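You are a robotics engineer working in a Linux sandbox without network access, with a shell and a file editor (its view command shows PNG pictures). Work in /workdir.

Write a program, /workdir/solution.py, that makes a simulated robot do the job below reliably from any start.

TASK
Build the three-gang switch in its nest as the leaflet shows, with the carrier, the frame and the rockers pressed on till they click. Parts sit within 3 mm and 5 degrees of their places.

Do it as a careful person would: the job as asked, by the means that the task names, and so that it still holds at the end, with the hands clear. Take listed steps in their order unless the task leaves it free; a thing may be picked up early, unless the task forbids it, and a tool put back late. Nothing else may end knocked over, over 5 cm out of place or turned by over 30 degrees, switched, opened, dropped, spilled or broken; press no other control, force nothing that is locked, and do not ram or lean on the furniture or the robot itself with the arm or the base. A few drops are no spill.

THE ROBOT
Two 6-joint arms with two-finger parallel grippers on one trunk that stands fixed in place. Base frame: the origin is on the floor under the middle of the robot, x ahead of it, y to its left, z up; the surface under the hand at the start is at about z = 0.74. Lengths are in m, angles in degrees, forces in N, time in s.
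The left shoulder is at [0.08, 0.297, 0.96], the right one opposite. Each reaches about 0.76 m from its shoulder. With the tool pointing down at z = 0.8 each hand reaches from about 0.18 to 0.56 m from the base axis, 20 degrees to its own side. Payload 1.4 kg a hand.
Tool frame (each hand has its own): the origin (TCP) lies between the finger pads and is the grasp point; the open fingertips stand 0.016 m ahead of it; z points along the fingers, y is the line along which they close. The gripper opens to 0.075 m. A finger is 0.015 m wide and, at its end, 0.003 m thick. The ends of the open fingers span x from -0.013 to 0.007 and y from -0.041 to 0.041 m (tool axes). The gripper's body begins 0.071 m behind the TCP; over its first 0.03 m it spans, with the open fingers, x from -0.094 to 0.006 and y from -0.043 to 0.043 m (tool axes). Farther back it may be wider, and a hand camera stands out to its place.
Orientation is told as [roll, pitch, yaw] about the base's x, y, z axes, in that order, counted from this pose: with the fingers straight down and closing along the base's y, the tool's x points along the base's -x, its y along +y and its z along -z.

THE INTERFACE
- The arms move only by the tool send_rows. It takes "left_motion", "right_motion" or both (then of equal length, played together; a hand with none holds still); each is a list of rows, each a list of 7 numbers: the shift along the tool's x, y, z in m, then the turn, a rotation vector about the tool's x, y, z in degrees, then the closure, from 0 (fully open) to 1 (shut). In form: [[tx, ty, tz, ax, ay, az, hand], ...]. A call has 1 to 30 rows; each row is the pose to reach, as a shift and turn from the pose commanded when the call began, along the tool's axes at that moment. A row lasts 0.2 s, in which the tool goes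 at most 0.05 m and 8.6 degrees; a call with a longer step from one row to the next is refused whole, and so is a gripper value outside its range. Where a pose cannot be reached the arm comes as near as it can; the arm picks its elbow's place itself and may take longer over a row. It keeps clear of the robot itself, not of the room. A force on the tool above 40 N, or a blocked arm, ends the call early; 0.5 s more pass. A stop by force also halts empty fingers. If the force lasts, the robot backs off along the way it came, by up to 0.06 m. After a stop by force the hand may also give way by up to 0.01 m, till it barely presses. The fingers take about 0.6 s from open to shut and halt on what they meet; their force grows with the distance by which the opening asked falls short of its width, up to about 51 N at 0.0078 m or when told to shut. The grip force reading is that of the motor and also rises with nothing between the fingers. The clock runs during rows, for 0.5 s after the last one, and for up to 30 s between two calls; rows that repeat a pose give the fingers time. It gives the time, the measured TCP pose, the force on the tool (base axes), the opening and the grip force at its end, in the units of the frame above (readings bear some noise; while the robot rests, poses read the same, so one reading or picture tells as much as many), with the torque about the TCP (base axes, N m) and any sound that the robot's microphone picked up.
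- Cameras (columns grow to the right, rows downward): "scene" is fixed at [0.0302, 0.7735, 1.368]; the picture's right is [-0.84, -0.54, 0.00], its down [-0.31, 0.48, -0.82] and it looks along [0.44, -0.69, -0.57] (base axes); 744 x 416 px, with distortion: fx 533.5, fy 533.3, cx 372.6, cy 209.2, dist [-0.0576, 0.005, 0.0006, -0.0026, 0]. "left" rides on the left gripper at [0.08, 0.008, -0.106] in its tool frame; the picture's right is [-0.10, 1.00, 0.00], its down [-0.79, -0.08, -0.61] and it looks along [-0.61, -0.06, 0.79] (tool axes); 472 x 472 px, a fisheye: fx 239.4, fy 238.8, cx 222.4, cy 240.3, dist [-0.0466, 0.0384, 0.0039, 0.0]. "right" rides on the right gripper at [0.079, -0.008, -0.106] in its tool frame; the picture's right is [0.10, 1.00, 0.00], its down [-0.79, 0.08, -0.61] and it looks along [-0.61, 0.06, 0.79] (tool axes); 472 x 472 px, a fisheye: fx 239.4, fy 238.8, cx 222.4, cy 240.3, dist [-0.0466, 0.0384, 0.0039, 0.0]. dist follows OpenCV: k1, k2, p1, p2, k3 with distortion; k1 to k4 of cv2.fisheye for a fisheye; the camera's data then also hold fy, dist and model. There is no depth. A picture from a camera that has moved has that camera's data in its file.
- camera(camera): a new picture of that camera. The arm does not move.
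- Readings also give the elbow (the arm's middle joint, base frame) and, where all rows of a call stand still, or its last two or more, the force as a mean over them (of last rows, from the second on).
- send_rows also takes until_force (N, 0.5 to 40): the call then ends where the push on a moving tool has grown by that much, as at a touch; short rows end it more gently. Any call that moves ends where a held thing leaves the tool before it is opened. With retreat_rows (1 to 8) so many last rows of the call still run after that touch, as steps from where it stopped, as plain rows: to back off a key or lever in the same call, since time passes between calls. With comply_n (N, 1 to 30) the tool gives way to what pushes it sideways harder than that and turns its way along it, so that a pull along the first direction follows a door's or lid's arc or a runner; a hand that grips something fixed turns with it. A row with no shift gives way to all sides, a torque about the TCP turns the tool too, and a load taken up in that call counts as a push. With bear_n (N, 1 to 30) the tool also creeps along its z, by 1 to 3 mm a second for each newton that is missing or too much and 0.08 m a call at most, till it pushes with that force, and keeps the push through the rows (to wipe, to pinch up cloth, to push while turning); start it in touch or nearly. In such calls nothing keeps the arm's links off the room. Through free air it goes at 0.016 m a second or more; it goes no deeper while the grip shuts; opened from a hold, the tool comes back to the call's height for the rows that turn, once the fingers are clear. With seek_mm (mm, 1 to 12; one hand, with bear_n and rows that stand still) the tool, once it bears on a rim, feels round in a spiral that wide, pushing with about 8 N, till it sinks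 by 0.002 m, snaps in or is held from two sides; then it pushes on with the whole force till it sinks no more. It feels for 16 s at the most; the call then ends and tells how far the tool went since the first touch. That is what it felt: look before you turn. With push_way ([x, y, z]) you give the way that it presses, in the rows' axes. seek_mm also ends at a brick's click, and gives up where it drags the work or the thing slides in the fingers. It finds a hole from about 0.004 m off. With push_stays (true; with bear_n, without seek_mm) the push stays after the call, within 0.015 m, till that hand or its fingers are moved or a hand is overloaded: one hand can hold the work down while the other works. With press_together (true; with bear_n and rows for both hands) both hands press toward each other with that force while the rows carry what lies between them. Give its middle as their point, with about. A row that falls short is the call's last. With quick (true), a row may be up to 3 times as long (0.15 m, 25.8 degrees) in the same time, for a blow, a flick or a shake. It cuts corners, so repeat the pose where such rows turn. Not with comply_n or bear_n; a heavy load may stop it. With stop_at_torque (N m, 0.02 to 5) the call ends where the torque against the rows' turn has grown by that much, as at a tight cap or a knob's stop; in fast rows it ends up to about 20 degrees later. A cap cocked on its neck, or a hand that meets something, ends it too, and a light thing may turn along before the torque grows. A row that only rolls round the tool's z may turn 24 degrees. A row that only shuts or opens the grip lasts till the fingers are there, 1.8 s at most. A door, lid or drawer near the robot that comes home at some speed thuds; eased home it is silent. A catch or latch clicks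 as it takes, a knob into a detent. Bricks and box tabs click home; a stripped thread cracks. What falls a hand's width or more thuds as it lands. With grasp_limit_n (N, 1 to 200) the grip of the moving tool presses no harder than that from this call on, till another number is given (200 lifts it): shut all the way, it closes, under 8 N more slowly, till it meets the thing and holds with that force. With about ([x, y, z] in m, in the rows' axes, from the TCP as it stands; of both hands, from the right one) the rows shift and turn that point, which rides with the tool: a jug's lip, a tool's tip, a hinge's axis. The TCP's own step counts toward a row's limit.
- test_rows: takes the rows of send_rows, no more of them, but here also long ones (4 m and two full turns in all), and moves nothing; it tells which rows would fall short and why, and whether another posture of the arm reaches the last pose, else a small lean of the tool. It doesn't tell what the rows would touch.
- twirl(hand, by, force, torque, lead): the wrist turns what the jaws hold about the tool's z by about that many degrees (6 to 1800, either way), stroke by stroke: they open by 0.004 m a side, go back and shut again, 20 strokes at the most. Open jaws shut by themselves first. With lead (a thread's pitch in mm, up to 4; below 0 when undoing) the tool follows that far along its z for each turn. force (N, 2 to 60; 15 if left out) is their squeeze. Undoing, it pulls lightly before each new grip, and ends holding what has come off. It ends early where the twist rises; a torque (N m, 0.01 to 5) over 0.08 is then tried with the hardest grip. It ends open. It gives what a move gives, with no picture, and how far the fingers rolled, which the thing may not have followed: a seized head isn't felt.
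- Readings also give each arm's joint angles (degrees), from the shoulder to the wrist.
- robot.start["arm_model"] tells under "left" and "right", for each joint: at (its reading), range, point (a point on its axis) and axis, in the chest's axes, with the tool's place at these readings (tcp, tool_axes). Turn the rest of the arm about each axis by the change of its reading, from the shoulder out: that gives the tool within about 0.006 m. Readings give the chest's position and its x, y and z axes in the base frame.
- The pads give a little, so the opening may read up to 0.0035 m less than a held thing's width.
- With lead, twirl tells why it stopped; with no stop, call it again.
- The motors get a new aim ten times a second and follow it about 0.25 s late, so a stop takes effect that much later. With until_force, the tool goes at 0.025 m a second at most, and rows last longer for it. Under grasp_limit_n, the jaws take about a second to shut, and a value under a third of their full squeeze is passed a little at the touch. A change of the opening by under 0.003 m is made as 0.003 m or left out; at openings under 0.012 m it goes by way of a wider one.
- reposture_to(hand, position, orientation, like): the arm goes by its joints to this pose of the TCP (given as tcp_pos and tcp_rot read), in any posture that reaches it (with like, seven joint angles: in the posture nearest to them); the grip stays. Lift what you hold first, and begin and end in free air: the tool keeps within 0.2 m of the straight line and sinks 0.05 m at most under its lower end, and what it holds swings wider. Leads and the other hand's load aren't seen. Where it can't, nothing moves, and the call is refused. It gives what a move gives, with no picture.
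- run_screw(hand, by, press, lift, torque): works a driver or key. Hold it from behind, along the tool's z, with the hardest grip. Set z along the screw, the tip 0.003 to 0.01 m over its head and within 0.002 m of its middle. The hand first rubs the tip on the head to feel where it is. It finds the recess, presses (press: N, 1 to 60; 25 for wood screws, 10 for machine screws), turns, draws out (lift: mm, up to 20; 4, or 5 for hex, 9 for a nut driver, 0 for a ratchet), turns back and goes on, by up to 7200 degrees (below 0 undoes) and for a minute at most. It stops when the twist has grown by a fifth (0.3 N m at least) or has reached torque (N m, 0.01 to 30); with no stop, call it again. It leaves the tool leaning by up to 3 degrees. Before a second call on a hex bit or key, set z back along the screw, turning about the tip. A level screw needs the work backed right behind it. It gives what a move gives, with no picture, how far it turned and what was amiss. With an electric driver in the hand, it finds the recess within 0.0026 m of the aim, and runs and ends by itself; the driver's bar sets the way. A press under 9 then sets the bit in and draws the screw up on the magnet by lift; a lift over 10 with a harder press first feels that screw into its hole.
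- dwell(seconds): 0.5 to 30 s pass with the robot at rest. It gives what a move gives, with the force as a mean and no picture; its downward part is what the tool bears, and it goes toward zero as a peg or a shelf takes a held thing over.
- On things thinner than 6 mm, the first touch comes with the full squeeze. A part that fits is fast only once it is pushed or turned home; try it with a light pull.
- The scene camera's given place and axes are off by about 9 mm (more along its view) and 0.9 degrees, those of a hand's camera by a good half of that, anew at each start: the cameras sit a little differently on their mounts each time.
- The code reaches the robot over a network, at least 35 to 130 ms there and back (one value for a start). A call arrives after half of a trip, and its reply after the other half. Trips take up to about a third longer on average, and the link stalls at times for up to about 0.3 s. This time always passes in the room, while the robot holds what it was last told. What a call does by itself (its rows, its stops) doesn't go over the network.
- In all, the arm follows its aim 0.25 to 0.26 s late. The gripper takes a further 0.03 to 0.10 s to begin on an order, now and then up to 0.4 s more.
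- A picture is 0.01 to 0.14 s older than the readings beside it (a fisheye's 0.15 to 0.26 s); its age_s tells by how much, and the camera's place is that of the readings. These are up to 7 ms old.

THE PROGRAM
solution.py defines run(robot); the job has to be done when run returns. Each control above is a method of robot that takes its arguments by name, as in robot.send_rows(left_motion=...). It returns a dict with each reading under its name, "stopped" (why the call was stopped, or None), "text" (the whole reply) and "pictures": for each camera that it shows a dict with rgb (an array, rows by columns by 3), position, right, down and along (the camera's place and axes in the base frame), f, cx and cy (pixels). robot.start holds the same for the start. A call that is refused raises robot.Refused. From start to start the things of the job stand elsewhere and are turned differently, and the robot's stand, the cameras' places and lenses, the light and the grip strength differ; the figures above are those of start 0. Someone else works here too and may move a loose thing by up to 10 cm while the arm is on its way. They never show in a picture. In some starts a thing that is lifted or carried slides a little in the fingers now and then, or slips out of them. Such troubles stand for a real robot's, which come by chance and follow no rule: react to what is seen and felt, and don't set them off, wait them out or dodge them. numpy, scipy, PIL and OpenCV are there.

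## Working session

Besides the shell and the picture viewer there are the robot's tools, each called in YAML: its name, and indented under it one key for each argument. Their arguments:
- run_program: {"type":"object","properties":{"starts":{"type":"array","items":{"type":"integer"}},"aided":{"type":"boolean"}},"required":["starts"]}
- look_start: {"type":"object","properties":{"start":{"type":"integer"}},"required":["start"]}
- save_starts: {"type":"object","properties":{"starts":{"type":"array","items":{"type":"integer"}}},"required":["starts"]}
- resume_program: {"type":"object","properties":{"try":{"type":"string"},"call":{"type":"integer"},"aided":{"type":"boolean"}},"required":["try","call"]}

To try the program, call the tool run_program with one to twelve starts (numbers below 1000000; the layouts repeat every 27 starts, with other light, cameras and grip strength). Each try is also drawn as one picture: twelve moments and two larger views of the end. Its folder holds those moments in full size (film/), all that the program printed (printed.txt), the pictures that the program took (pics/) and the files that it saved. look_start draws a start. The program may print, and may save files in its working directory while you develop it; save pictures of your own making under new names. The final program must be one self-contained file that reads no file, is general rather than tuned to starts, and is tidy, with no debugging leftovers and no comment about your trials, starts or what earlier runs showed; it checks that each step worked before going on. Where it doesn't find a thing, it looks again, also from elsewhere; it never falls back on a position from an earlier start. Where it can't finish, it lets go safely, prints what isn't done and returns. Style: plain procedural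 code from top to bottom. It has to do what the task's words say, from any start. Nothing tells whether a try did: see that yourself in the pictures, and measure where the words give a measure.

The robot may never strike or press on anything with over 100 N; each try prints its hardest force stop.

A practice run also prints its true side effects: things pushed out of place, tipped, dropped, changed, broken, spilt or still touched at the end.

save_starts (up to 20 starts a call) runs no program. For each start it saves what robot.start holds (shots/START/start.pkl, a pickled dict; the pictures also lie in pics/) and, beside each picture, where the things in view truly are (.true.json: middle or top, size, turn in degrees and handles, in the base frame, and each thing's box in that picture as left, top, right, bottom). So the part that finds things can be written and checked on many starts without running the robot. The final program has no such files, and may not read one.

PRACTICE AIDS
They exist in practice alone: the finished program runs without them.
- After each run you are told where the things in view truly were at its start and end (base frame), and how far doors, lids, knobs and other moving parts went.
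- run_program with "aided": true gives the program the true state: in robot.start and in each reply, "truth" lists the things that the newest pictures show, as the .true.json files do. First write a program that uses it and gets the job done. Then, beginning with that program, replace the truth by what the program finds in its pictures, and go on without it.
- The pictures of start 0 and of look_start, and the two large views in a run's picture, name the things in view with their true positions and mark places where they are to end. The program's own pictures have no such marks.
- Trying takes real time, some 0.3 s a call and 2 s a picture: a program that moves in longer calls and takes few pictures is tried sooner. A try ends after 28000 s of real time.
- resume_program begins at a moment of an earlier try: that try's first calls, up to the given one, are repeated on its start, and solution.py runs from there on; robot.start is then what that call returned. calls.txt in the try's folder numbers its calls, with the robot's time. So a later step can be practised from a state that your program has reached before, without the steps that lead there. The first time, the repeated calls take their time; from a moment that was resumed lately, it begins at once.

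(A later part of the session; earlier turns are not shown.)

```bash
cd /workdir; sed -n 330,580p lib0.py
```

```text
    return [(corners[k], corners[(k + 1) % 4], inside) for k in range(4)]


def circle(x, y, z, radius, inside=0):
    corners = [(x + 1.05 * radius * np.cos(a), y + 1.05 * radius * np.sin(a), z) for a in np.arange(10) * np.pi / 5]
    return [(corners[k], corners[(k + 1) % 10], inside) for k in range(10)]


def box_edges(x, y, low, high, length, depth):
    top, foot = rectangle(x, y, high, length, depth), rectangle(x, y, low, length, depth)
    return top + foot + [(a[0], b[0], 0) for a, b in zip(top, foot)]


def spans(boxes):
    """Lowest and highest corners of boxes given in mm as (x, y, low, high, length, depth)."""
    return np.array([[(x - length / 2, y - depth / 2, low), (x + length / 2, y + depth / 2, high)]
                     for x, y, low, high, length, depth in boxes], float).reshape(-1, 2, 3) * MM


def edge_model(edges, boxes=(), step=1.5):
    """Points along edges, and the boxes that may hide them; from mm."""
    points, ways, signs = [np.zeros((0, 3))], [np.zeros((0, 3))], []
    for a, b, sign in edges:
        a, b = np.array(a, float), np.array(b, float)
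        length = norm(b - a)
        count = max(1, round((length - 2) / step))
        share = 0.5 + ((np.arange(count) + 0.5) / count - 0.5) * max(length - 2, 0) / length
        points.append(a + share[:, None] * (b - a))
        ways.append(np.tile((b - a) / length, (count, 1)))
        signs += [sign] * count
    return SimpleNamespace(points=np.vstack(points) * MM, ways=np.vstack(ways), signs=np.array(signs, int),
                           faces=np.zeros((len(signs), 2, 3)), bevels=np.zeros(len(signs)), boxes=spans(boxes))


def picked(model, which):
    return SimpleNamespace(**{name: value if name == "boxes" else value[which] for name, value in vars(model).items()})


def joined(models):
    return SimpleNamespace(**{name: np.concatenate([getattr(m, name) for m in models]) for name in vars(models[0])})


def inside(points, boxes, margin=0.0):
    return ((points[..., None, :] > boxes[:, 0] - margin) & (points[..., None, :] < boxes[:, 1] + margin)).all(-1).any(-1)


def solid(layers, marks=(), step=1.2):
    """The edge model of a body made of layers, each some boxes and the bevel of their outer edges."""
    body, models = spans([box for boxes, _ in layers for box in boxes]), [edge_model(marks, (), step)]
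    for boxes, bevel in layers:
        for box in boxes:
            model = edge_model(box_edges(*box), [box], step)
            across = np.sign(model.points - model.boxes[0].mean(0))[:, None] * np.eye(3)
            model.faces = across[np.abs(model.ways) < 0.5].reshape(-1, 2, 3)
            filled = [inside(model.points + 1e-4 * (a * model.faces[:, 0] + b * model.faces[:, 1]), body)
                      for a, b in ((1, 1), (1, -1), (-1, 1))]
            outer = (np.abs(model.points) > np.abs(spans(boxes)).max((0, 1)) - 1e-6)[:, :2].any(1)
            model.bevels = bevel * MM * outer
            end = np.abs((model.points - model.boxes[0].mean(0)) * model.ways).sum(1) + model.bevels
            whole = end < np.abs((model.boxes[0, 1] - model.boxes[0, 0]) * model.ways).sum(1) / 2
            models.append(picked(model, ~np.any(filled, axis=0) & whole))
    return joined(models)


def outline(model, eye):
    """Where the edges show from this eye, bevels allowed for, and how sharp they look."""
    facing = np.einsum("nij,nj->ni", model.faces, eye - model.points)
    crease = (facing > 0).all(1)
    first = np.where(crease, 0.5, (facing[:, 0] > 0) == (facing.sum(1) > 0))[:, None]
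    cut = first * model.faces[:, 0] + (1 - first) * model.faces[:, 1]
    sharp = np.where(crease, 0.5 / (1 + (model.bevels / (0.6 * MM)) ** 2), 1.0)
    return model.points - cut * model.bevels[:, None], sharp


def hidden(points, eye, boxes):
    """Which points the boxes hide from the eye."""
    way = (eye - points + 1e-10)[:, None]
    a, b = (boxes[:, 0] + 2e-5 - points[:, None]) / way, (boxes[:, 1] - 2e-5 - points[:, None]) / way
    return (np.maximum(np.minimum(a, b).max(2), 0) < np.minimum(np.maximum(a, b).min(2), 1)).any(1)


def edge_pixels(pic, T, points, ways):
    """Pixels and outward normals of edge points; T takes them to the camera's frame."""
    pixels = project(pic, apply(T, points))
    along = project(pic, apply(T, points + ways * 1e-4)) - pixels
    along /= norm(along, axis=1, keepdims=True) + 1e-12
    return pixels, np.column_stack([along[:, 1], -along[:, 0]])


def match_edges(pic, T, model, reach, covered=None):
    """Find in the picture the edge nearest to each visible model point."""
    points, sharp = outline(model, inv(T)[:3, 3])
    pixels, normals = edge_pixels(pic, T, points, model.ways)
    seen = in_view(pic, pixels) & ~hidden(model.points, inv(T)[:3, 3], model.boxes)
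    if covered is not None:
        seen &= ~lookup(covered, pixels)
    pixels, normals, signs = pixels[seen], normals[seen], model.signs[seen, None]
    if not seen.any():
        return points[seen], pixels, normals, np.zeros(0), np.zeros(0)
    offsets = np.arange(-np.ceil(2.5 * reach + 1), np.ceil(2.5 * reach + 1) + 0.1, 0.5)
    at = (pixels[:, None] + offsets[:, None] * normals[:, None]).astype(np.float32)
    slope = (cv2.remap(pic["dx"], at, None, cv2.INTER_CUBIC) * normals[:, None, :1]
             + cv2.remap(pic["dy"], at, None, cv2.INTER_CUBIC) * normals[:, None, 1:])
    strength = np.where(signs == 0, norm(slope, axis=2), np.maximum(0, slope[..., 0] * signs))
    peaks = (strength[:, 1:-1] >= strength[:, :-2]) & (strength[:, 1:-1] > strength[:, 2:])
    merit = peaks * np.sqrt(strength[:, 1:-1]) * np.exp(-0.5 * (offsets[1:-1] / (1.5 * reach)) ** 2)
    row, k = np.arange(len(pixels)), merit.argmax(1) + 1
    before, peak, after = strength[row, k - 1], strength[row, k], strength[row, k + 1]
    off = offsets[k] + np.clip(0.25 * (before - after) / np.minimum(before - 2 * peak + after, -1e-6), -0.5, 0.5)
    weights = (merit.max(1) > 0) * peak ** 2 / (peak ** 2 + 16) * np.exp(-0.5 * (off / reach) ** 2)
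    return points[seen], pixels + normals * off[:, None], normals, weights * sharp[seen], sharp[seen]


def fit_edges(views, T, spread, reaches=(3, 2, 1.5, 1, 1, 0.7, 0.7), seat=np.eye(4)):
    """Move the pose T till the model's edges lie on those in the pictures.

    views holds (picture, camera pose, model, covered pixels). spread says how far T may be
    off about (degrees) and along (mm) its own axes; the model sits at seat in T.
    Returns the model's pose and the share of its edges found.
    """
    scale, v, score = np.r_[np.radians(spread[:3]), np.array(spread[3:]) * MM], np.zeros(6), 0.0
    for reach in reaches:
        normal, side, found = np.eye(6), v.copy(), np.zeros(2)
        for pic, camera, model, covered in views:
            start = inv(camera) @ T
            points, pixels, normals, weights, worth = match_edges(pic, start @ twist(v * scale) @ seat, model, reach, covered)
            misses = [((project(pic, apply(start @ twist((v + d) * scale) @ seat, points)) - pixels) * normals).sum(1)
                      for d in np.vstack([np.zeros(6), np.eye(6) * 1e-3])]
            slopes = (np.array(misses[1:]) - misses[0]) / 1e-3
            normal += (slopes * weights) @ slopes.T
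            side += (slopes * weights) @ misses[0]
            found += weights.sum(), worth.sum()
        v -= np.linalg.solve(normal, side)
        score = found[0] / max(found[1], 10)
    return T @ twist(v * scale) @ seat, score


def search_edges(pic, T, model, pixels_off, yaws=(0,), scales=(1,), covered=None):
    """The pose near T (model to camera) whose edges fit best, over shifts, turns and distances."""
    slope = cv2.GaussianBlur(np.dstack([pic["dx"][..., 0], pic["dy"][..., 0]]), (0, 0), 1.2)
    slope /= norm(slope, axis=2, keepdims=True) + 4
    if covered is not None:
        slope[covered] = 0
    pad = 2 * pixels_off + 1
    slope = np.pad(slope, ((pad, pad), (pad, pad), (0, 0)))
    seen = ~hidden(model.points, inv(T)[:3, 3], model.boxes)
    seen &= np.cumsum(seen) % max(1, seen.sum() // 200) == 0
    best = (-np.inf, T, np.zeros(2))
    for yaw, scale in itertools.product(yaws, scales):
        tried = T @ turn("z", yaw)
        tried[:3, 3] *= scale
        pixels, normals = edge_pixels(pic, tried, model.points[seen], model.ways[seen])
        corners = np.clip(np.rint(pixels).astype(int) + pad - pixels_off, 0, np.array(slope.shape[1::-1]) - pad)
        votes = np.zeros((pad, pad), np.float32)
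        for (u, v), normal, sign in zip(corners, normals.astype(np.float32), model.signs[seen]):
            vote = slope[v:v + pad, u:u + pad] @ normal
            votes += vote * sign if sign else 0.6 * np.abs(vote)
        if votes.max() > best[0]:
            best = (votes.max(), tried, np.array(np.unravel_index(votes.argmax(), votes.shape))[::-1] - pixels_off)
    _, T, off = best
    middle = project(pic, T[:3, 3])
    return twist(np.r_[np.cross(rays(pic, middle), rays(pic, middle + off)), 0, 0, 0]) @ T


# ---------------------------------------------------------------- the fingers

def finger_model(gap):
    """The fingers' outline as their own camera sees it, in the tool's frame."""
    edges = []
    for side in (-1, 1):
        for a, b in (((6.8, 2.6, 15), (6.8, 5.6, -2)), ((7, 6.3, -9), (7, 16.1, -33)),
                     ((-11, -0.1, 14), (-41.6, 1.55, -22)), ((7, -0.3, 16), (7, 2.7, 16))):
            edges.append((*[(x, side * (gap / MM / 2 + y), z) for x, y, z in (a, b)], 0))
    model = edge_model(edges, step=1.5)
    return picked(model, np.repeat(np.arange(len(model.points)), np.where(model.points[:, 2] > 15.9 * MM, 4, 1)))


def fill(mask, pic, T, corners, value=1):
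    """Paint the outline of a convex body with these corners."""
    pairs = np.array(list(itertools.combinations(range(len(corners)), 2)))
    share = np.linspace(0, 1, 5)[:, None, None]
    points = (corners[pairs[:, 0]] * share + corners[pairs[:, 1]] * (1 - share)).reshape(-1, 3)
    outline = cv2.convexHull(np.rint(project(pic, apply(T, points)) * 8).astype(np.int32))
    cv2.fillConvexPoly(mask, outline, value, cv2.LINE_8, 3)


def finger_pieces(gap):
    """Each finger as convex pieces, in the tool's frame."""
    levels = [(16, -6.5, 0, 2.5), (-6, -25, 0, 6.3), (-45, -60, 0, 22), (-62, -94, 0, 24)]
    return [np.array([(x, side * (gap / MM / 2 + y), z) for z, back, inner, outer in pair
                      for x, y in ((7, inner), (7, outer), (back, inner), (back, inner + 2.5))]) * MM
            for side in (-1, 1) for pair in zip(levels, levels[1:])]


def hand_mask(pic, margin=2):
    """The pixels that the hand itself covers."""
    mask, T = np.zeros(pic["rgb"].shape[:2], np.uint8), inv(S.mount[pic["hand"]])
    for piece in finger_pieces(pic["gap"]):
        fill(mask, pic, T, piece)
    mask[int(project(pic, apply(T, [0.007, 0, -0.05]))[1]):] = 1
    return cv2.dilate(mask, np.ones((2 * margin + 1,) * 2, np.uint8)) > 0


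def covered_in(pic):
    if "covered" not in pic:
        pic["covered"] = hand_mask(pic)
    return pic["covered"]


# ---------------------------------------------------------------- the nest
# Its frame: origin in the middle of the housing's top, x along it towards the lamp, y towards the bar.

PITCH = 30
FIXTURE_EDGES = [edge for a in (-1, 1) for edge in rectangle(a * 57.5, 0, -6.6, 9.5, 29.6, 1) + [
    edge for b in (-1, 1) for edge in rectangle(a * 34, b * 31.45, -6.6, 21.7, 9.7, 1)
    + circle(a * 66.8, b * 37.8, -13.3, 4.1, 1)]]
HOUSING_EDGES = (rectangle(0, 0, 0, 104, 52, 1) + rectangle(0, 17.95, 0, 72.3, 9.1, -1)
                 + rectangle(44.45, 0.25, 0, 8.4, 14.4, -1)
                 + [edge for x in (-PITCH, 0, PITCH) for edge in
                    rectangle(x, 0.4, 0, 12.4, 20.55, -1) + rectangle(x, -17.35, 0, 14.4, 10.1, -1)])
HOUSING_BOX = (0, 0, -14, 0, 104, 52)
EMPTY_NEST = edge_model(FIXTURE_EDGES + HOUSING_EDGES, [HOUSING_BOX], 2)


def start_up(robot):
    S.robot, S.reply = robot, robot.start
    S.command = {hand: reading(hand) for hand in HANDS}
    S.loose, S.built, S.fixtures, S.failed, S.held, S.working = [], [], [], [], None, None
    S.droop = {hand: np.zeros(6) for hand in HANDS}
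    S.gap = {hand: OPEN for hand in HANDS}
    S.rests = {hand: 30 for hand in HANDS}
    S.errors = {hand: np.zeros(18) for hand in HANDS}
    S.gains, S.given_mount, S.mount, S.sightings, S.nest, S.clicks = {}, {}, {}, [], None, 0
    S.detours, S.searches, S.losses, S.in_order = 0, 0, 0, []
    for hand in HANDS:
        model = robot.start["arm_model"][hand]
        u, _, v = np.linalg.svd(np.array(model["tool_axes"]).T)
        tool = pose(u @ v, robot.start[hand + "_tcp_pos"])
        S.given_mount[hand] = S.mount[hand] = inv(tool) @ given_pose(robot.start["pictures"][hand])


def fit_mount(hand, pics):
    """Where the camera really sits on the hand, from the fingers' outline at several openings."""
    views = [(pic, np.eye(4), finger_model(pic["gap"]), None) for pic in pics]
    by_hue = [(dict(pic, dx=pic["dx"][..., [1, 1]], dy=pic["dy"][..., [1, 1]]), *rest) for pic, *rest in views]
    given, spread, best = inv(S.given_mount[hand]), (0.4, 0.4, 0.4, 10, 10, 10), (0, None)
    for along, (pic, _, model, _) in itertools.product(np.arange(-0.018, 0.013, 0.006), by_hue[::2]):
        T = pose(given[:3, :3], search_edges(pic, shift(z=along) @ given, model, 26)[:3, 3])
        best = max(best, fit_edges(by_hue, T, spread, (4, 3, 3, 2, 2, 1.5))[::-1], key=lambda found: found[0])
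    T, score = fit_edges(views, best[1], spread, (1.5, 1, 1, 0.7, 0.7))
    return score, inv(T)
```

```bash
cd /workdir; cat lib3.py
```

```text
from lib2 import *

# ---------------------------------------------------------------- where the parts go
# seats: in the nest's frame. depth: how far a part sinks once it meets its rim. lead: the outline that meets
# the rim, and its height on the part. press: for a part that clicks, the fingers' opening to press it. All in mm.

FITS = {
    "bar": dict(seats=[(0, 17.95, -10)], depth=9.5, lead=(72, 9, 0.5)),
    "contact": dict(seats=[(x, 0.4, -10) for x in GANGS], depth=9.5, lead=(12, 20.4, 0.5)),
    "terminal": dict(seats=[(x, -17.35, -10) for x in GANGS], depth=9.5, lead=(14, 10, 0.5)),
    "lamp": dict(seats=[(44.45, 0.25, -10)], depth=9.5, lead=(8, 14, 0.5)),
    "carrier": dict(seats=[(0, 0, -4)], depth=4, lead=(104.6, 52.6, 0), press=35),
    "toggle": dict(seats=[(x, 0, -4) for x in GANGS], depth=5.8, lead=(19, 15, 12)),
    "frame": dict(seats=[(0, 0, 10.2)], depth=3.8, lead=(109.5, 57.5, 0), press=56),
    "rocker": dict(seats=[(x, 0, 15.8) for x in GANGS], depth=6.2, lead=(24.4, 20.4, 0), press=14),
}
# Where a part may be gripped: a box of it, and the axes along which the fingers may close on that.
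HOLDS = {
    "bar": [((0, 0, 1.6, 18, 12, 9), "yz"), ((0, 0, 1.6, 18, 72, 9), "x")] + [((x, 0, 1.6, 18, 12, 9), "y") for x in (-30, 30)],
    "contact": [((0, 0, 2, 18, 12, 13), "xy")],
    "terminal": [((0, 0, 1.5, 18, 14, 10), "xy")],
    "lamp": [((0, 0, 0.5, 16.5, 8, 14), "xy")],
    "carrier": [((0, 0, 0, 18, 109, 57), "y")],
    "toggle": [((0, 0, 17.4, 26, 24, 20), "xy")],
    "frame": [((0, 0, 3.4, 9, 118, 71.7), "y")] + [((0, y, 3.4, 9, 91, 12.95), "y") for y in (-29.375, 29.375)]
    + [((x, 0, 3.4, 9, 13.5, 45.8), "x") for x in (-52.25, 52.25)],
    "rocker": [((0, 0, 6, 12, 28.7, 44), "x"), ((0, 0, 0, 12, 29, 44), "y")],
}
# Openings into which the fingertips may hook.
HOOKS = {"carrier": [(x, 0, 12) for x in (-PITCH, PITCH)], "frame": [(x, y, 3.5) for x in (-33, 33) for y in (-10, 10)]}
LARGE = ("carrier", "frame")
UNFIT = {("contact", "y"): 4, ("bar", "x"): 2, ("bar", "z"): np.inf}
TIP, LOWER_TIP = np.array([0, 0, 0.016]), np.array([0.007, 0, 0.016])


def seat_of(kind, number):
    return shift(*np.array(FITS[kind]["seats"][number]) * MM)


# ---------------------------------------------------------------- room for the hand

@functools.cache
def hand_points():
    """Points all over the shut hand, how they move as it opens, and the room that each should keep."""
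    z, share, outside, side = np.meshgrid(np.r_[16:-4:-2.5, -4:-63:-6], np.linspace(0, 1, 5), (0, 1), (-1, 1))
    back, thick = np.interp(-z, [-16, 6, 51], [-8, -26, -97]), np.interp(-z, [-16, 6, 45], [3, 6.5, 22])
    fingers = np.stack([7 + share * (back - 7), side * outside * (thick + share * (3 - thick)), z], -1).reshape(-1, 3)
    body = list(itertools.product((-97, -45, 7), (-43, 0, 43), (-60, -100)))
    points = np.vstack([fingers * MM, np.array(body) * MM, CAMERA_BOX])
    ways = np.zeros_like(points)
    ways[:side.size, 1] = side.ravel() / 2
    return points, ways, np.clip(0.06 * (TIP[2] - points[:, 2]) - 0.5 * MM, 0, 2.5 * MM)


def clearance(poses, gaps, things):
    """For each tool pose, the least distance of the hand from the things, each a pose and its boxes."""
    points, ways, keep = hand_points()
    points = (points + ways * np.reshape(gaps, (-1, 1, 1))) @ poses[:, :3, :3].swapaxes(1, 2) + poses[:, None, :3, 3]
    distance = np.full(points.shape[:2], 0.02)
    low = np.nonzero(points[..., 2] < TABLE + 0.07)
    for T, boxes in things:
        local = apply(inv(T), points[low])
        near = ((local > boxes.min((0, 1)) - 0.01) & (local < boxes.max((0, 1)) + 0.01)).all(1)
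        at, local = (low[0][near], low[1][near]), local[near, None]
        distance[at] = np.minimum(distance[at], np.maximum(boxes[:, 0] - local, local - boxes[:, 1]).max(2).min(1))
    return (distance - keep).min(1)


def headroom(poses, gaps):
    """For each tool pose, the height of the hand's lowest point above the table."""
    points = np.vstack([np.array([(7, 3, 16), (-8, 3, 16), (-99, 24, -49)]) * MM, CAMERA_BOX])
    points[:, 1] = np.abs(points[:, 1])
    up = poses[..., 2, :3] * [1, 0, 1] - np.abs(poses[..., 2, :3]) * [0, 1, 0]
    return (up @ points.T).min(-1) + up[..., 1] * gaps / 2 + poses[..., 2, 3] - TABLE


def assembly(nest):
    return [(nest, NEST_BOXES)] + [(nest @ seat_of(kind, number), HULLS[kind]) for kind, number in S.built]


def without(parts, part):
    return [other for other in parts if other is not part]


def obstacles(part=None):
    return assembly(S.nest) + [(other.pose, HULLS[other.kind]) for other in without(S.loose + S.fixtures, part)]


def strain(hand, poses):
    """How awkward the tool poses are for the arm; endless where it does not reach."""
    q, spare = inverse(hand, poses)
    margin = np.degrees(np.minimum(q - JOINT_LOW, JOINT_HIGH - q)).min(-1)
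    room = body_room(poses)
    cost = 4 * MM / np.maximum(spare - 3 * MM, MM) + 3 / (np.abs(margin) + 2) + 4 * np.maximum(0, 1 - room / 0.018)
    return np.where((spare > 5 * MM) & (margin > 0) & (room > -5 * MM), cost, np.inf)


def tilt_of(poses):
    return np.degrees(np.arctan2(-poses[..., 2, 0], -poses[..., 2, 2]))


# ---------------------------------------------------------------- grips

@functools.cache
def grips_of(kind):
    """Tool poses in the part's frame, the widths that they grip, how poor a hold each gives, and how unfit for seating it is."""
    tools = np.array([aimed((0, 0, 0), 0, pitch) @ shift(*-TIP) for pitch in range(-177, 180, 3)])
    found = []
    for box, axes in HOLDS[kind]:
        low, high = spans([box])[0]
        for axis, flip in itertools.product(axes, FLIPS):
            face = shift(*(low + high) / 2) @ {"x": turn("z", 90), "y": np.eye(4), "z": turn("x", 90)}[axis] @ flip
            long, wide, tall = np.abs(face[:3, :3].T @ (high - low))
            spots = np.mgrid[(MM - long) / 2:long / 2:MM, 0:1, (MM - tall) / 2:tall / 2:MM].reshape(3, -1).T
            along = np.linspace(-1, 1, 7 + 2 * int(long / 0.025)) * (long / 2 + 2 * MM)
            for u, v in itertools.product(along, np.arange(tall / 2 - 1.5 * MM, -tall / 2 - 4 * MM, -1.5 * MM)):
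                x, _, behind = np.moveaxis((spots - (u, 0, v)) @ tools[:, :3, :3] * [1, 1, -1], -1, 0)
                touched = (behind > 0) & (behind < 0.025) & (x < 7 * MM) & (x > -7 * MM - 0.8 * behind)
                area = touched.sum(1) + 1e-9
                deep, middle = (touched * behind).sum(1) / area, apply(face, touched @ spots / area[:, None])
                cost = (45 / np.minimum(area, 110) + 2.5 * MM / np.clip(deep, MM, 4 * MM) + deep / 0.02
                        + norm(middle[:, :2], axis=1) / 0.03 + 4 * (wide > OPEN - 0.01))
                unfit = UNFIT.get((kind, axis), 0) + (middle[:, :2] @ face[:2, 0] / 0.01) ** 2
                good = (area > 22) & (deep > 1.5 * MM)
                found.append((face @ shift(u, 0, v) @ tools[good], np.full(good.sum(), wide), cost[good], unfit[good]))
    poses, widths, costs, unfit = (np.concatenate(column) for column in zip(*found))
    return SimpleNamespace(poses=poses, widths=widths, costs=costs, unfit=unfit)


def tightness(room):
    return np.where(room > 0.5 * MM, (1.5 * MM / np.maximum(room, 0.5 * MM)) ** 2, np.inf)


def cheapest(costs, extra):
    """The least cost, with what extra adds to it for some indices, and its index."""
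    order, best = np.argsort(costs), (np.inf, None)
    for first in range(0, min(np.isfinite(costs).sum(), 6000), 150):
        batch = order[first:first + 150]
        if costs[batch[0]] + 0.1 > best[0]:
            break
        totals = costs[batch] + extra(batch)
        best = min(best, (totals.min(), batch[totals.argmin()]), key=lambda found: found[0])
    return best


def opening(widths, skew=0):
    return np.minimum(widths + 0.011 + 0.03 * abs(np.sin(np.radians(skew))), OPEN)


def lying_costs(kind, T):
    """For each grip, how near the hand comes to the table with the part at T."""
    grips = grips_of(kind)
    return tightness(headroom(T @ grips.poses, opening(grips.widths)))


def skewed(part, skew):
    """The part's pose once fingers that close askew have turned it."""
    centre = centre_of(part.kind, part.pose)
    return shift(*centre) @ turn("z", skew) @ shift(*-centre) @ part.pose


def taking(hand, part, skew=0):
    """The costs of all grips on a loose part: those quickly known, and a function for the rest."""
    grips, T = grips_of(part.kind), skewed(part, skew)
    tools, things = T @ grips.poses, obstacles(part) + [(part.pose, HULLS[part.kind])]

    def extra(some):
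        gaps = opening(grips.widths[some], skew)
        room = np.minimum(clearance(tools[some], gaps, things), clearance(shift(z=0.012) @ tools[some], gaps, things))
        shut, low = (clearance(shift(z=z) @ tools[some], grips.widths[some] + 0.004, [(T, HULLS[part.kind])]) for z in (0, -5 * MM))
        return tightness(room) + np.where(shut > 0, np.maximum(0, -low / MM), np.inf)

    steep = np.maximum(0, np.abs(tilt_of(tools) - 10) - 25) / 25
    stretched = np.maximum(0, 10 * MM - inverse(hand, tools)[1]) / (2 * MM)
    straddles = norm((tools[:, :3, 3] + tools[:, :3, 2] * 0.012 - centre_of(part.kind, T))[:, :2], axis=1) * abs(skew) < 0.25
    level = np.where((np.abs(tools[:, 2, 1]) < 0.5) & straddles & (grips.widths < OPEN - 0.01 * bool(skew)), 0, np.inf)
    failed = sum(1.5 * ((grips.poses[:, :3, :3] * plan_grip[:3, :3]).sum((1, 2)) > 2.93)
                 for plan_hand, kind, plan_grip in S.failed if (plan_hand, kind) == (hand, part.kind))
    awkward = strain(hand, tools) + steep + stretched + abs(skew) / 10
    return grips.costs + lying_costs(part.kind, T) + awkward + level + failed, extra


def seating(hand, kind, seat):
    """The same for putting the part on its seat."""
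    grips = grips_of(kind)
    tools = seat @ shift(z=0.35 * FITS[kind]["depth"] * MM) @ grips.poses
    things = obstacles()
    costs = 2 * strain(hand, tools) + ((tilt_of(tools) - 12) / 17) ** 2 + tightness(headroom(tools, grips.widths))
    return costs + grips.unfit, lambda some: tightness(np.minimum(clearance(tools[some], grips.widths[some] - 0.002, things),
                                                                  clearance(tools[some], grips.widths[some] + 0.005, things)))


# ---------------------------------------------------------------- plans
# A plan names a part, a hand and its way: to the "seat", to a place on the "mat", there "off" the nest, or a "drag" nearer.

NO_PLAN = SimpleNamespace(cost=np.inf)
SKEWS = (0, 8, -8, 15, -15, 21, -21, 28, -28, 36, -36)


def better(*plans):
    return min(plans, key=lambda plan: plan.cost)


def direct_plan(part, number):
    """The best way to put the part on its seat with one grip."""
    best = NO_PLAN
    for skew, hand in itertools.product(SKEWS, HANDS):
        if best.cost < 3 + abs(skew) / 10:
            break
        first, first_extra = taking(hand, part, skew)
        for flip in FLIPS if first.min() < best.cost else ():
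            seat = seat_of(part.kind, number) @ flip
            then, then_extra = seating(hand, part.kind, S.nest @ seat)
            cost, grip = cheapest(np.where(first + then < best.cost, first + then, np.inf),
                                  lambda some: first_extra(some) + then_extra(some))
            best = better(best, SimpleNamespace(cost=cost, part=part, hand=hand, grip=grip, skew=skew, seat=seat, way="seat"))
    return best


def resting_costs(kind, rest):
    """For each grip, how well the hand can use it on the part when that lies like this."""
    level = np.abs((rest @ grips_of(kind).poses)[:, 2, 1]) < 0.5
    return np.where(level, lying_costs(kind, shift(z=TABLE) @ rest), np.inf)


@functools.cache
def layings(kind, index):
    """The slants, as poses in the part's frame, from which it falls into this way of lying; each with the costs of all grips."""
    rest, slants = rests_of(kind)[index], [(0, np.eye(4))]
    points = apply(rest, corners(HULLS[kind]).reshape(-1, 3))
    weight, foot = centre_of(kind, rest), points[points[:, 2] < 0.1 * MM]
    for (axis, across), side in itertools.product((("x", 1), ("y", 0)), (-1, 1)) if kind not in LARGE + ("toggle",) else ():
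        tipping = np.degrees(np.arctan2(np.abs(foot[:, across] - weight[across]).min(), weight[2]))
        slant = turn(axis, side * min(0.55 * tipping, 30))
        slants.append((0.7, inv(rest) @ shift(z=-apply(slant, points)[:, 2].min()) @ slant @ rest))
    found = []
    for (cost, slant), flip in itertools.product(slants, FLIPS[:1 + (index > 0)]):
        T = rest @ slant @ flip
        steep = np.maximum(0, np.abs(tilt_of(T @ grips_of(kind).poses) - 10) - 30) / 15
        found.append((slant @ flip, cost + steep ** 2 + resting_costs(kind, T) / 2 + 9 * (kind == "toggle" and index == 0)))
    return found


def next_grips(kind, number, now):
    """For this way of lying and the more upright ones, each hand's best grip to go on: to the seat, or more upright still."""
    found, rests = {}, rests_of(kind)
    for index, rest in sorted(enumerate(rests), key=lambda entry: -entry[1][2, 2]):
        if rest is now or rest[2, 2] > now[2, 2] + 0.1:
            usable = grips_of(kind).costs + resting_costs(kind, rest)
            rightings = [usable + costs + 5 + min(options)[0] for other, options in found.items()
                         if rests[other][2, 2] > rest[2, 2] + 0.1 for _, costs in layings(kind, other)]
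            found[index] = []
            for hand in HANDS:
                seatings = [seating(hand, kind, S.nest @ seat_of(kind, number) @ flip) for flip in FLIPS]
                options = [cheapest(costs + usable, extra) for costs, extra in seatings] + [(c.min(), c.argmin()) for c in rightings]
                cost, grip = min(options, key=lambda option: option[0])
                found[index].append((cost, hand, grip))
    return found


def distances(T, boxes, points):
    """How far each point is from the boxes at the pose T."""
    local = apply(inv(T), points)[:, None]
    return norm(np.maximum(0, np.maximum(boxes[:, 0] - local, local - boxes[:, 1])), axis=2).min(1)


def free_places(part, rest):
    """Poses on free mat, and what each costs for its lack of room and its distance from the nest."""
    spots, room = S.places[::10, ::10].reshape(-1, 3) * [1, 1, 0] + [0, 0, TABLE], S.room[::10, ::10].ravel()
    for T, boxes in obstacles(part):
        room = np.minimum(room, distances(T, boxes, spots + [0, 0, 0.01]))
    room = room - norm(size_of(part.kind)) / 2
    good = (room > 0.015) & (spots[:, 0] > 0.3) & (spots[:, 0] < 0.6) & (np.abs(spots[:, 1]) < 0.48)
    centred = shift(*-centre_of(part.kind, rest)[:2]) @ rest
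    places = np.tile([turn("z", yaw) @ centred for yaw in range(0, 360, 15)], (good.sum(), 1, 1))
    places[:, :3, 3] += np.repeat(spots[good], 24, axis=0)
    return places, np.repeat(0.02 / np.minimum(room, 0.05)[good] + norm(spots - S.nest[:3, 3], axis=1)[good], 24)


def place_for(part, rest, users):
    """The cheapest free place at which all these hands, tool poses and widths can be used: its cost and pose."""
    places, costs = free_places(part, rest)
    things = obstacles(part)
    for hand, tool, _ in users:
        costs = costs + strain(hand, places @ tool) + 0.004 / np.maximum(inverse(hand, places @ tool)[1], MM)
    cost, index = cheapest(costs, lambda some: sum(
        tightness(clearance(places[some] @ tool, opening(wide), things) / 4) for _, tool, wide in users))
    return cost, None if index is None else places[index]


def staging_plan(part, number, way="mat"):
    """The best way to lay the part down so that it can go on from there."""
    best, kind, now, grips = NO_PLAN, part.kind, rest_of(part), grips_of(part.kind)
    choices = []
    for index, options in next_grips(kind, number, now).items():
        rest = rests_of(kind)[index]
        choices += [(cost + costs + 3 * (rest is not now), rest, slant, (hand, grips.poses[grip], grips.widths[grip]))
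                    for cost, hand, grip in options if np.isfinite(cost)
                    for slant, costs in layings(kind, index)[:1 + (index > 0) if rest is now else None]]
    for skew, hand in itertools.product(SKEWS, HANDS):
        first, first_extra = taking(hand, part, skew)
        for then, rest, slant, next_user in sorted(choices, key=lambda choice: (first + choice[0]).min()):
            cost, grip = cheapest(np.where(first + then + 1.3 < best.cost, first + then, np.inf), first_extra)
            if cost + 1.3 < best.cost:
                more, place = place_for(part, rest, [(hand, slant @ grips.poses[grip], grips.widths[grip]), next_user])
                if cost + more < best.cost:
                    best = SimpleNamespace(cost=cost + more, part=part, hand=hand, grip=grip, skew=skew, place=place @ slant, way=way)
    return best


def dragged(T, hook, pull):
    """The poses through which a flat part slides when a point of it is pulled along."""
    poses = [T]
    for _ in range(7):
        at = apply(poses[-1], hook)
        lever = (at - poses[-1][:3, 3])[:2]
        spin = (lever[0] * pull[1] - lever[1] * pull[0]) / 7 / (0.04 ** 2 + lever @ lever)
        poses.append(shift(*at + pull / 7) @ turn("z", np.degrees(spin)) @ shift(*-at) @ poses[-1])
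    return poses


def drag_plan(part, number):
    """The best way to pull a far part nearer with the fingertips in one of its openings."""
    best, things, hand = NO_PLAN, obstacles(part), min(HANDS, key=lambda hand: norm(part.pose[:3, 3] - arm_base(hand)))
    rim = MODELS[part.kind].points[::5]
    for hook, veer in itertools.product(np.array(HOOKS.get(part.kind, ())) * MM, range(-60, 61, 15)):
        out = apply(part.pose, hook) - arm_base(hand)
        heading = np.degrees(np.arctan2(out[1], out[0]))
        tools = np.array([aimed(apply(part.pose, hook), heading, tilt) @ shift(*-LOWER_TIP) for tilt in range(20, 58, 3)])
        costs = strain(hand, tools) + tightness(headroom(tools, 0)) + tightness(clearance(tools, 0, things)) + tilt_of(tools) / 50
        pull = apply(turn("z", heading + veer), [-0.075, 0, 0])
        path = dragged(part.pose, hook, pull)
        swept = np.vstack([apply(T, rim) for T in path[1:]])
        cost = costs.min() + abs(veer) / 120 + sum(0.7 * inside(apply(inv(T), swept), boxes, margin).any()
                                                       for T, boxes in things for margin in (0, 0.004, 0.01))
        if norm(out[:2]) > 0.52 and part.pose[2, 2] > 0.998:
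            best = better(best, SimpleNamespace(cost=cost, part=part, hand=hand, tool=inv(part.pose) @ tools[costs.argmin()],
                                                gap=0, pull=pull, place=path[-1], way="drag"))
    if np.isfinite(best.cost):
        now, part.pose = part.pose, best.place
        best.cost, part.pose = best.cost + min(direct_plan(part, number).cost, 8), now
    return best


def fetch_plan(part):
    """The best way to draw a part that offers no proper grip to a handier place, caught anyhow between the fingers."""
    best, things, centre = NO_PLAN, obstacles(part), centre_of(part.kind, part.pose)
    points = apply(part.pose, MODELS[part.kind].points)
    for hand, heading in itertools.product(HANDS, range(-90, 91, 6)):
        ground = shift(*centre[:2], TABLE) @ turn("z", heading)
        across = apply(inv(ground), points)[:, 1]
        middle, gap = (across.max() + across.min()) / 2, np.ptp(across) + 0.014
        tools = np.array([ground @ aimed((tilt / 10 * MM, middle, (3 + tilt / 10) * MM), 0, tilt) @ shift(*-TIP) for tilt in range(0, 58, 3)])
        costs = strain(hand, tools) + tightness(headroom(tools, gap)) + tightness(clearance(tools, gap, things)) + gap / 0.005
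        tool = tools[costs.argmin()]
        for way in range(0, 360, 30) if np.isfinite(costs.min()) and gap < OPEN else ():
            pull = apply(turn("z", way), [0.1, 0, 0])
            path = np.array([shift(*pull * share) @ tool for share in np.linspace(0.1, 1, 10)])
            swept = np.vstack([points[::5] + pull * share for share in np.linspace(0.1, 1, 10)])
            cost = (costs.min() + strain(hand, path[-1]) + abs(norm((centre + pull - arm_base(hand))[:2]) - 0.42) / 0.05
                    + 3 * (clearance(path, gap, things).min() < 0)
                    + sum(inside(apply(inv(T), swept), boxes, margin).any() for T, boxes in things for margin in (0, 0.01, 0.02)))
            best = better(best, SimpleNamespace(cost=cost, part=part, hand=hand, tool=inv(part.pose) @ tool,
                                                gap=gap, pull=pull, place=shift(*pull) @ part.pose, way="drag"))
    return best


def plan_for(part, number):
    direct = direct_plan(part, number)
    if direct.cost < 6:
        return direct
    detour = better(drag_plan(part, number), staging_plan(part, number))
    plan = detour if detour.cost + 2.5 * S.detours < direct.cost else direct
    return plan if np.isfinite(plan.cost) else fetch_plan(part)
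```

```bash
cd /workdir; sed -n 1,290p lib4.py
```

```text
from lib3 import *

# ---------------------------------------------------------------- pushing with soft joints

STIFFNESS = np.array([80, 80, 80, 10, 10, 10.0])
NONE, DOWNWARD = np.zeros(3), np.array([0, 0, -1.0])


def pushing(hand, T, force, at, shake):
    """The motor pose with which the tool, truly at T, presses with this force at that point."""
    q = inverse(hand, motor_pose(hand, T))[0]
    back = inv(forward(hand, q))
    torques = [(apply(forward(hand, q + step) @ back, at) - at) @ force / 1e-5 for step in np.eye(6) * 1e-5]
    return forward(hand, q - S.droop[hand] + torques / STIFFNESS + STICKING * shake)


def stroke(hand, stages, shake=0.6):
    """Go through stages, each the rows that it takes, a tool pose, a force and the point where that acts."""
    rows = []
    for (_, A, force_a, at_a), (count, B, force_b, at_b) in zip(stages, stages[1:]):
        for share in np.arange(1, count + 1) / count:
            rows.append(pushing(hand, blend(A, B, share), force_a + share * (force_b - force_a), at_a + share * (at_b - at_a),
                                shake * (-1) ** len(rows)))
    return play(hand, rows)


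def rise(hand, height):
    """Straight up from where the tool is."""
    T = where(hand)
    return play(hand, [motor_pose(hand, drawn_in(hand, shift(z=z) @ T)) for z in height * np.array([0, 0.1, 0.25, 0.45, 0.7, 1])])


def use(hand):
    """Get the other arm out of the way."""
    if S.working not in (hand, None):
        park(S.working, OPEN)
    S.working = hand


# ---------------------------------------------------------------- taking and laying down

def hand_for(at):
    return "left" if at[1] + 0.08 * SIDE.get(S.working, 0) > 0 else "right"


def look_at(hand, at, distance, aside=0, least_tilt=0):
    """A picture of a place from nearby, as steep as the arm's reach allows and, if it can, from aside."""
    use(hand)
    out = at - arm_base(hand)
    for share, tilt in itertools.product((1, 0.5, 0), range(least_tilt, 60, 4)):
        T = lifted(viewpoint(hand, at, np.degrees(np.arctan2(out[1], out[0])) + share * aside, tilt, distance, 12), SAFE - 0.012)
        if reachable(hand, T):
            break
    travel(hand, T, OPEN)
    return look(hand)


def note_neighbours(pic, part, moved):
    """Place the things around a part anew from the picture in which it seemed to have moved by so much."""
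    for other in without(S.loose + S.fixtures, part):
        if norm((other.pose - part.pose)[:2, 3]) < 0.06 + norm(size_of(other.kind) + size_of(part.kind)) / 2:
            T, score = max((refit(pic, other.kind, shift(*share * moved[:2]) @ other.pose, off=0.012) for share in (0, 1)),
                           key=lambda found: found[1])
            if score > 0.62 and (other.kind != part.kind or norm((T - part.pose)[:2, 3]) > 0.012):
                other.pose = T


def still_there(hand, part):
    """Look at a loose part from nearby, twice if it may have toppled, and note how it lies now."""
    at, distance = centre_of(part.kind, part.pose), 0.155 + norm(size_of(part.kind)) / 2
    pics = [look_at(hand, at, distance)]
    found = recognise(pics, part.kind, at, 0.02, True)
    if found.score < 0.62 or not part.upright:
        pics.append(look_at(hand, at, distance - 0.02, 50 * SIDE[hand] * np.sign(at[1] * SIDE[hand] - 0.3), 25))
        found = recognise(pics, part.kind, at, 0.02, False, rest_of(part))
    note("close", part.kind, "%.2f" % found.score, r1(at[:2], 3), "up %.1f" % found.pose[2, 2], r1(centre_of(part.kind, found.pose) - at, 3), part=(part.kind, found.pose))
    if found.score < 0.52:
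        return False
    part.pose, part.upright = found.pose, found.upright
    note_neighbours(pics[0], part, centre_of(part.kind, part.pose) - at)
    return True


def between_pads(held, grip):
    """The pose nearest to held that the pads allow: the grip's, but slid and turned in their plane."""
    slid = held @ grip
    x, _, z = apply(slid, TIP)
    return shift(x, 0, z) @ turn("y", np.degrees(np.arctan2(slid[0, 2], slid[2, 2]))) @ shift(*-TIP) @ inv(grip)


def fit_held(pic, kind, held, spread, reaches=(2, 1.5, 1, 1, 0.7, 0.7)):
    """Fit the part in the hand; spread counts about and along level axes at the fingertips."""
    down = pic["pose"][2, :3] @ S.mount[pic["hand"]][:3, :3].T * -1
    frame = shift(*TIP) @ turn("y", np.degrees(np.arctan2(down[0], down[2])))
    views = [(pic, S.mount[pic["hand"]], MODELS[kind], covered_in(pic))]
    held, edges = fit_edges(views, frame, spread, reaches, inv(frame) @ held)
    return (edges + shape_score(pic, kind, pic["pose"] @ inv(S.mount[pic["hand"]]) @ held)) / 2, held


def best_fit(fits):
    return max(fits, key=lambda fit: fit[0])


def roomy_gap(tool, gaps, things):
    """The first of the openings that leaves the hand room at this pose, else the one that leaves most."""
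    gaps = np.minimum(gaps, OPEN)
    tools = np.tile(tool, (len(gaps), 1, 1))
    return gaps[np.argmax(np.minimum(np.minimum(clearance(tools, gaps, things), headroom(tools, gaps)), 2.5 * MM))]


def note_grip(hand, kind, expected, reach):
    """Fit the part between the shut fingers while it still stands on its support."""
    pic, along = look(hand), where(hand)[:3, :3].T @ np.cross(where(hand)[:3, 1], DOWNWARD)
    _, held = best_fit(fit_held(pic, kind, shift(*along * slide * MM) @ expected, (0.25, 0.3, 0.25, 1.5, 0.5, 0.5))
                       for slide in range(-reach, reach + 1, 3))
    note("shut %.2f" % _, tw(held @ inv(expected)), part=(kind, where(hand) @ held))
    S.held = SimpleNamespace(kind=kind, pose=held, width=width(hand), corners=corners(HULLS[kind]).reshape(-1, 3),
                             taken_from=where(hand) @ held)
    S.held.edges = cross_edges(pic, held)


def hover(hand, part, tool, gap):
    """Bring the hand over a loose part, with the tool's pose given in the part's frame, and find the part from there."""
    use(hand)
    for _ in range(2):
        if not travel(hand, shift(z=0.026) @ part.pose @ tool, gap, ease=True):
            return False
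        pic, before = look(hand), part.pose
        T, score = refit(pic, part.kind, before, height_doubt=0.5)
        if score < 0.65:
            T, score = max((T, score), refit(pic, part.kind, before, off=0.022), key=lambda found: found[1])
        note("pre %.2f" % score, tw(inv(part.pose) @ T), part=(part.kind, T))
        if score < 0.5:
            return False
        part.pose, part.upright = T, False
        if norm((T - before)[:3, 3]) < 0.012:
            break
    return True


def drag(plan):
    """Hook the shut fingertips into a part, or shut them around it, and pull it over the mat."""
    hand, part, slide = plan.hand, plan.part, plan.place @ inv(plan.part.pose)
    level = part.pose[2, 3]
    if not hover(hand, part, plan.tool, min(plan.gap + 0.008, OPEN)):
        return
    tool = part.pose @ plan.tool
    at, above_it = apply(tool, LOWER_TIP), shift(z=0.012) @ tool
    if settle(hand, above_it, (2 * MM, 2 * MM, 4 * MM), plan.gap, plan.gap, np.zeros(3)):
        if plan.gap:
            settle(hand, tool, 2 * MM, plan.gap, plan.gap, np.zeros(3))
            play(hand, [S.command[hand]] * 3, 0)
        else:
            stroke(hand, [(0, above_it, NONE, at), (6, tool, DOWNWARD, at)])
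        note("caught %.1f" % (width(hand) / MM), r1((where(hand) - tool)[:3, 3] / MM))
        stroke(hand, [(0, tool, DOWNWARD, at), (20, shift(*plan.pull) @ tool, DOWNWARD, at + plan.pull)])
        play(hand, [S.command[hand]] * 3, plan.gap)
        note("dragged", r1((where(hand) - tool)[:3, 3] / MM), force_of(hand))
        part.pose = slide @ part.pose
    part.pose[2, 3] = level
    rise(hand, 0.04)


def reachable_skew(plan, gap):
    """The skew nearest to the planned one at which the hand has reach and room for the part as it lies now, or None."""
    for more in (0, 3, -3, 6, -6, 9, -9, 12, -12):
        tool = skewed(plan.part, plan.skew + more) @ grips_of(plan.part.kind).poses[plan.grip]
        if reachable(plan.hand, tool, 4 * MM) and (not more or clearance(tool[None], gap, obstacles(plan.part))[0] > 0):
            return plan.skew + more
    return None


def take(plan):
    """Grip a loose part and lift it. Returns whether it is in the hand."""
    hand, part, kind = plan.hand, plan.part, plan.part.kind
    grip, wide = grips_of(kind).poses[plan.grip], grips_of(kind).widths[plan.grip]
    gap = roomy_gap(skewed(part, plan.skew) @ grip, opening(wide, plan.skew) + np.arange(12, -1, -3) * MM, obstacles(part))
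    if plan.way == "off":
        use(hand)
        travel(hand, shift(z=0.026) @ skewed(part, plan.skew) @ grip, gap, ease=True)
    elif not hover(hand, part, inv(part.pose) @ skewed(part, plan.skew) @ grip, gap):
        return False
    skew = reachable_skew(plan, gap)
    note("skew", skew) if skew != plan.skew else None
    if skew is None:
        return False
    goal, tight = skewed(part, skew) @ grip, np.clip((gap - wide) / 6, 0.7 * MM, 2.5 * MM)
    lead, narrow = np.zeros(3), gap if plan.way == "off" else min(gap, max(opening(wide, skew) - 4 * MM, wide + 7 * MM))
    if (settle(hand, shift(z=0.018) @ goal, (tight, tight, 4 * MM), gap, gap, lead)
            and settle(hand, goal, 1.4 * MM, gap, narrow, lead)):
        before = where(hand)
        play(hand, [S.command[hand]] * 3, 0)
        jump = (where(hand) - before)[:3, 3]
        note("off", r1((before - goal)[:3, 3] / MM), "jump", r1(jump / MM), "w %.1f" % ((width(hand) - wide) / MM))
        if width(hand) > 2 * MM if plan.way == "off" else -3.8 * MM < width(hand) - wide < (0.03 if skew else 1.5 * MM):
            now = shift(*jump[:2] / 2, max(jump[2], 0) / 2) @ skewed(part, skew)
            note_grip(hand, kind, between_pads(inv(where(hand)) @ now, grip), 12 if abs(skew) > 6 else 3)
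            S.loose = without(S.loose, part)
            rise(hand, 0.035)
            return holding(hand)
        play(hand, [S.command[hand]], gap)
    rise(hand, 0.04)
    return False


def holding(hand):
    """Whether the part is still between the fingers."""
    if S.held and width(hand) < S.held.width - 2.5 * MM:
        note("DROPPED", S.held.kind, r1(where(hand)[:3, 3], 3))
        S.held = None
    return S.held is not None


def cross_edges(pic, held):
    """The share of the held part's edges that run from finger to finger and show where they should."""
    model = MODELS[S.held.kind]
    model = picked(model, np.abs(model.ways @ held[1, :3]) > 0.9)
    _, _, _, weights, worth = match_edges(pic, inv(S.mount[pic["hand"]]) @ held, model, 0.8, covered_in(pic))
    return weights.sum() / (worth.sum() + 1e-9)


def follow_large(pic):
    """A large part shows its whole pose in every picture."""
    kind, sight = S.held.kind, centre_of(S.held.kind, S.held.pose) - S.mount[pic["hand"]][:3, 3]
    guesses = [shift(*sight * share) @ shift(*TIP) @ turn("y", pitch) @ shift(*-TIP) @ S.held.pose
               for share, pitch in itertools.product((-0.025, 0, 0.025), (-8, -4, 0, 4, 8))]
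    _, held = best_fit(fit_held(pic, kind, T, (2, 2, 2, 3, 3, 3), (4, 3, 2, 1.5, 1, 1, 0.7, 0.7)) for T in guesses)
    note("held %.2f" % _, tw(inv(S.held.pose) @ held))
    S.held.pose = held


def follow(pic):
    """Follow the held part if it has slid or turned between the pads."""
    if S.held.kind in LARGE:
        return follow_large(pic)
    kind, now = S.held.kind, cross_edges(pic, S.held.pose)
    moved = [shift(*TIP) @ shift(z=slide * MM) @ turn("y", pitch) @ shift(*-TIP) @ S.held.pose
             for slide, pitch in itertools.product((-3, 0, 3, 6), (-8, 0, 8))]
    _, held = best_fit(fit_held(pic, kind, T, (0.2, 4, 0.2, 0.7, 0.4, 1.5)) for T in moved)
    slid = now < 0.5 * S.held.edges and cross_edges(pic, held) > now + 0.25
    note("held %.2f %.2f %.2f" % (S.held.edges, now, cross_edges(pic, held)), tw(inv(shift(*TIP)) @ held @ inv(S.held.pose) @ shift(*TIP)), "SLID" * bool(slid))
    if slid:
        S.held.pose, S.held.edges = held, cross_edges(pic, held)


def let_go(hand, tool):
    """Open the fingers, as far as there is room with the tool at this pose, and rise."""
    play(hand, [reading(hand)] * 2)
    play(hand, [S.command[hand]] * 3, roomy_gap(tool, S.held.width + np.array([20, 16, 13, 11, 9, 7.5, 6]) * MM, obstacles()))
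    S.held = None
    rise(hand, 0.035)


def lay_down(hand, T):
    """Put the held part on the table at T or, if the hand does not get there, where it came from."""
    for T in (T, S.held.taken_from):
        if travel(hand, shift(z=0.012) @ T @ inv(S.held.pose), ease=True) or not holding(hand):
            break
    if not holding(hand):
        return
    follow(look(hand))
    kind, tool, at = S.held.kind, T @ inv(S.held.pose), centre_of(S.held.kind, T)
    stroke(hand, [(0, shift(z=0.012) @ tool, NONE, at), (8, tool, NONE, at), (6, shift(z=-2 * MM) @ tool, DOWNWARD, at)])
    miss = where(hand) @ S.held.pose - T
    note("laid", tw(inv(T) @ where(hand) @ S.held.pose))
    let_go(hand, tool)
    S.loose.insert(0, SimpleNamespace(kind=kind, pose=shift(*miss[:2, 3]) @ T, upright=False))


# ---------------------------------------------------------------- putting parts on their seats

def placed(model, T):
    return SimpleNamespace(**dict(vars(model), points=model.points + T[:3, 3], boxes=model.boxes + T[:3, 3]))


def nest_model():
    return joined([EMPTY_NEST] + [placed(MODELS[kind], seat_of(kind, number)) for kind, number in S.built])


def nest_seen(pic, kind=None, T=None):
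    """The nest's pose as this picture shows it, perhaps with a part at T in the way. Notes in the picture whether it does."""
    covered = covered_in(pic).astype(np.uint8)
    for box in corners(HULLS[kind] + [[-1.5 * MM], [1.5 * MM]]) if kind else ():
        fill(covered, pic, inv(pic["pose"]) @ T, box)
    nest, score = fit_nest(pic, inv(pic["pose"]) @ S.nest, nest_model(), 12, covered > 0)
    note("nest %.2f" % score, nest=pic["pose"] @ nest)
    pic["shows_nest"] = score > 0.4
    return pic["pose"] @ nest if pic["shows_nest"] else S.nest
```

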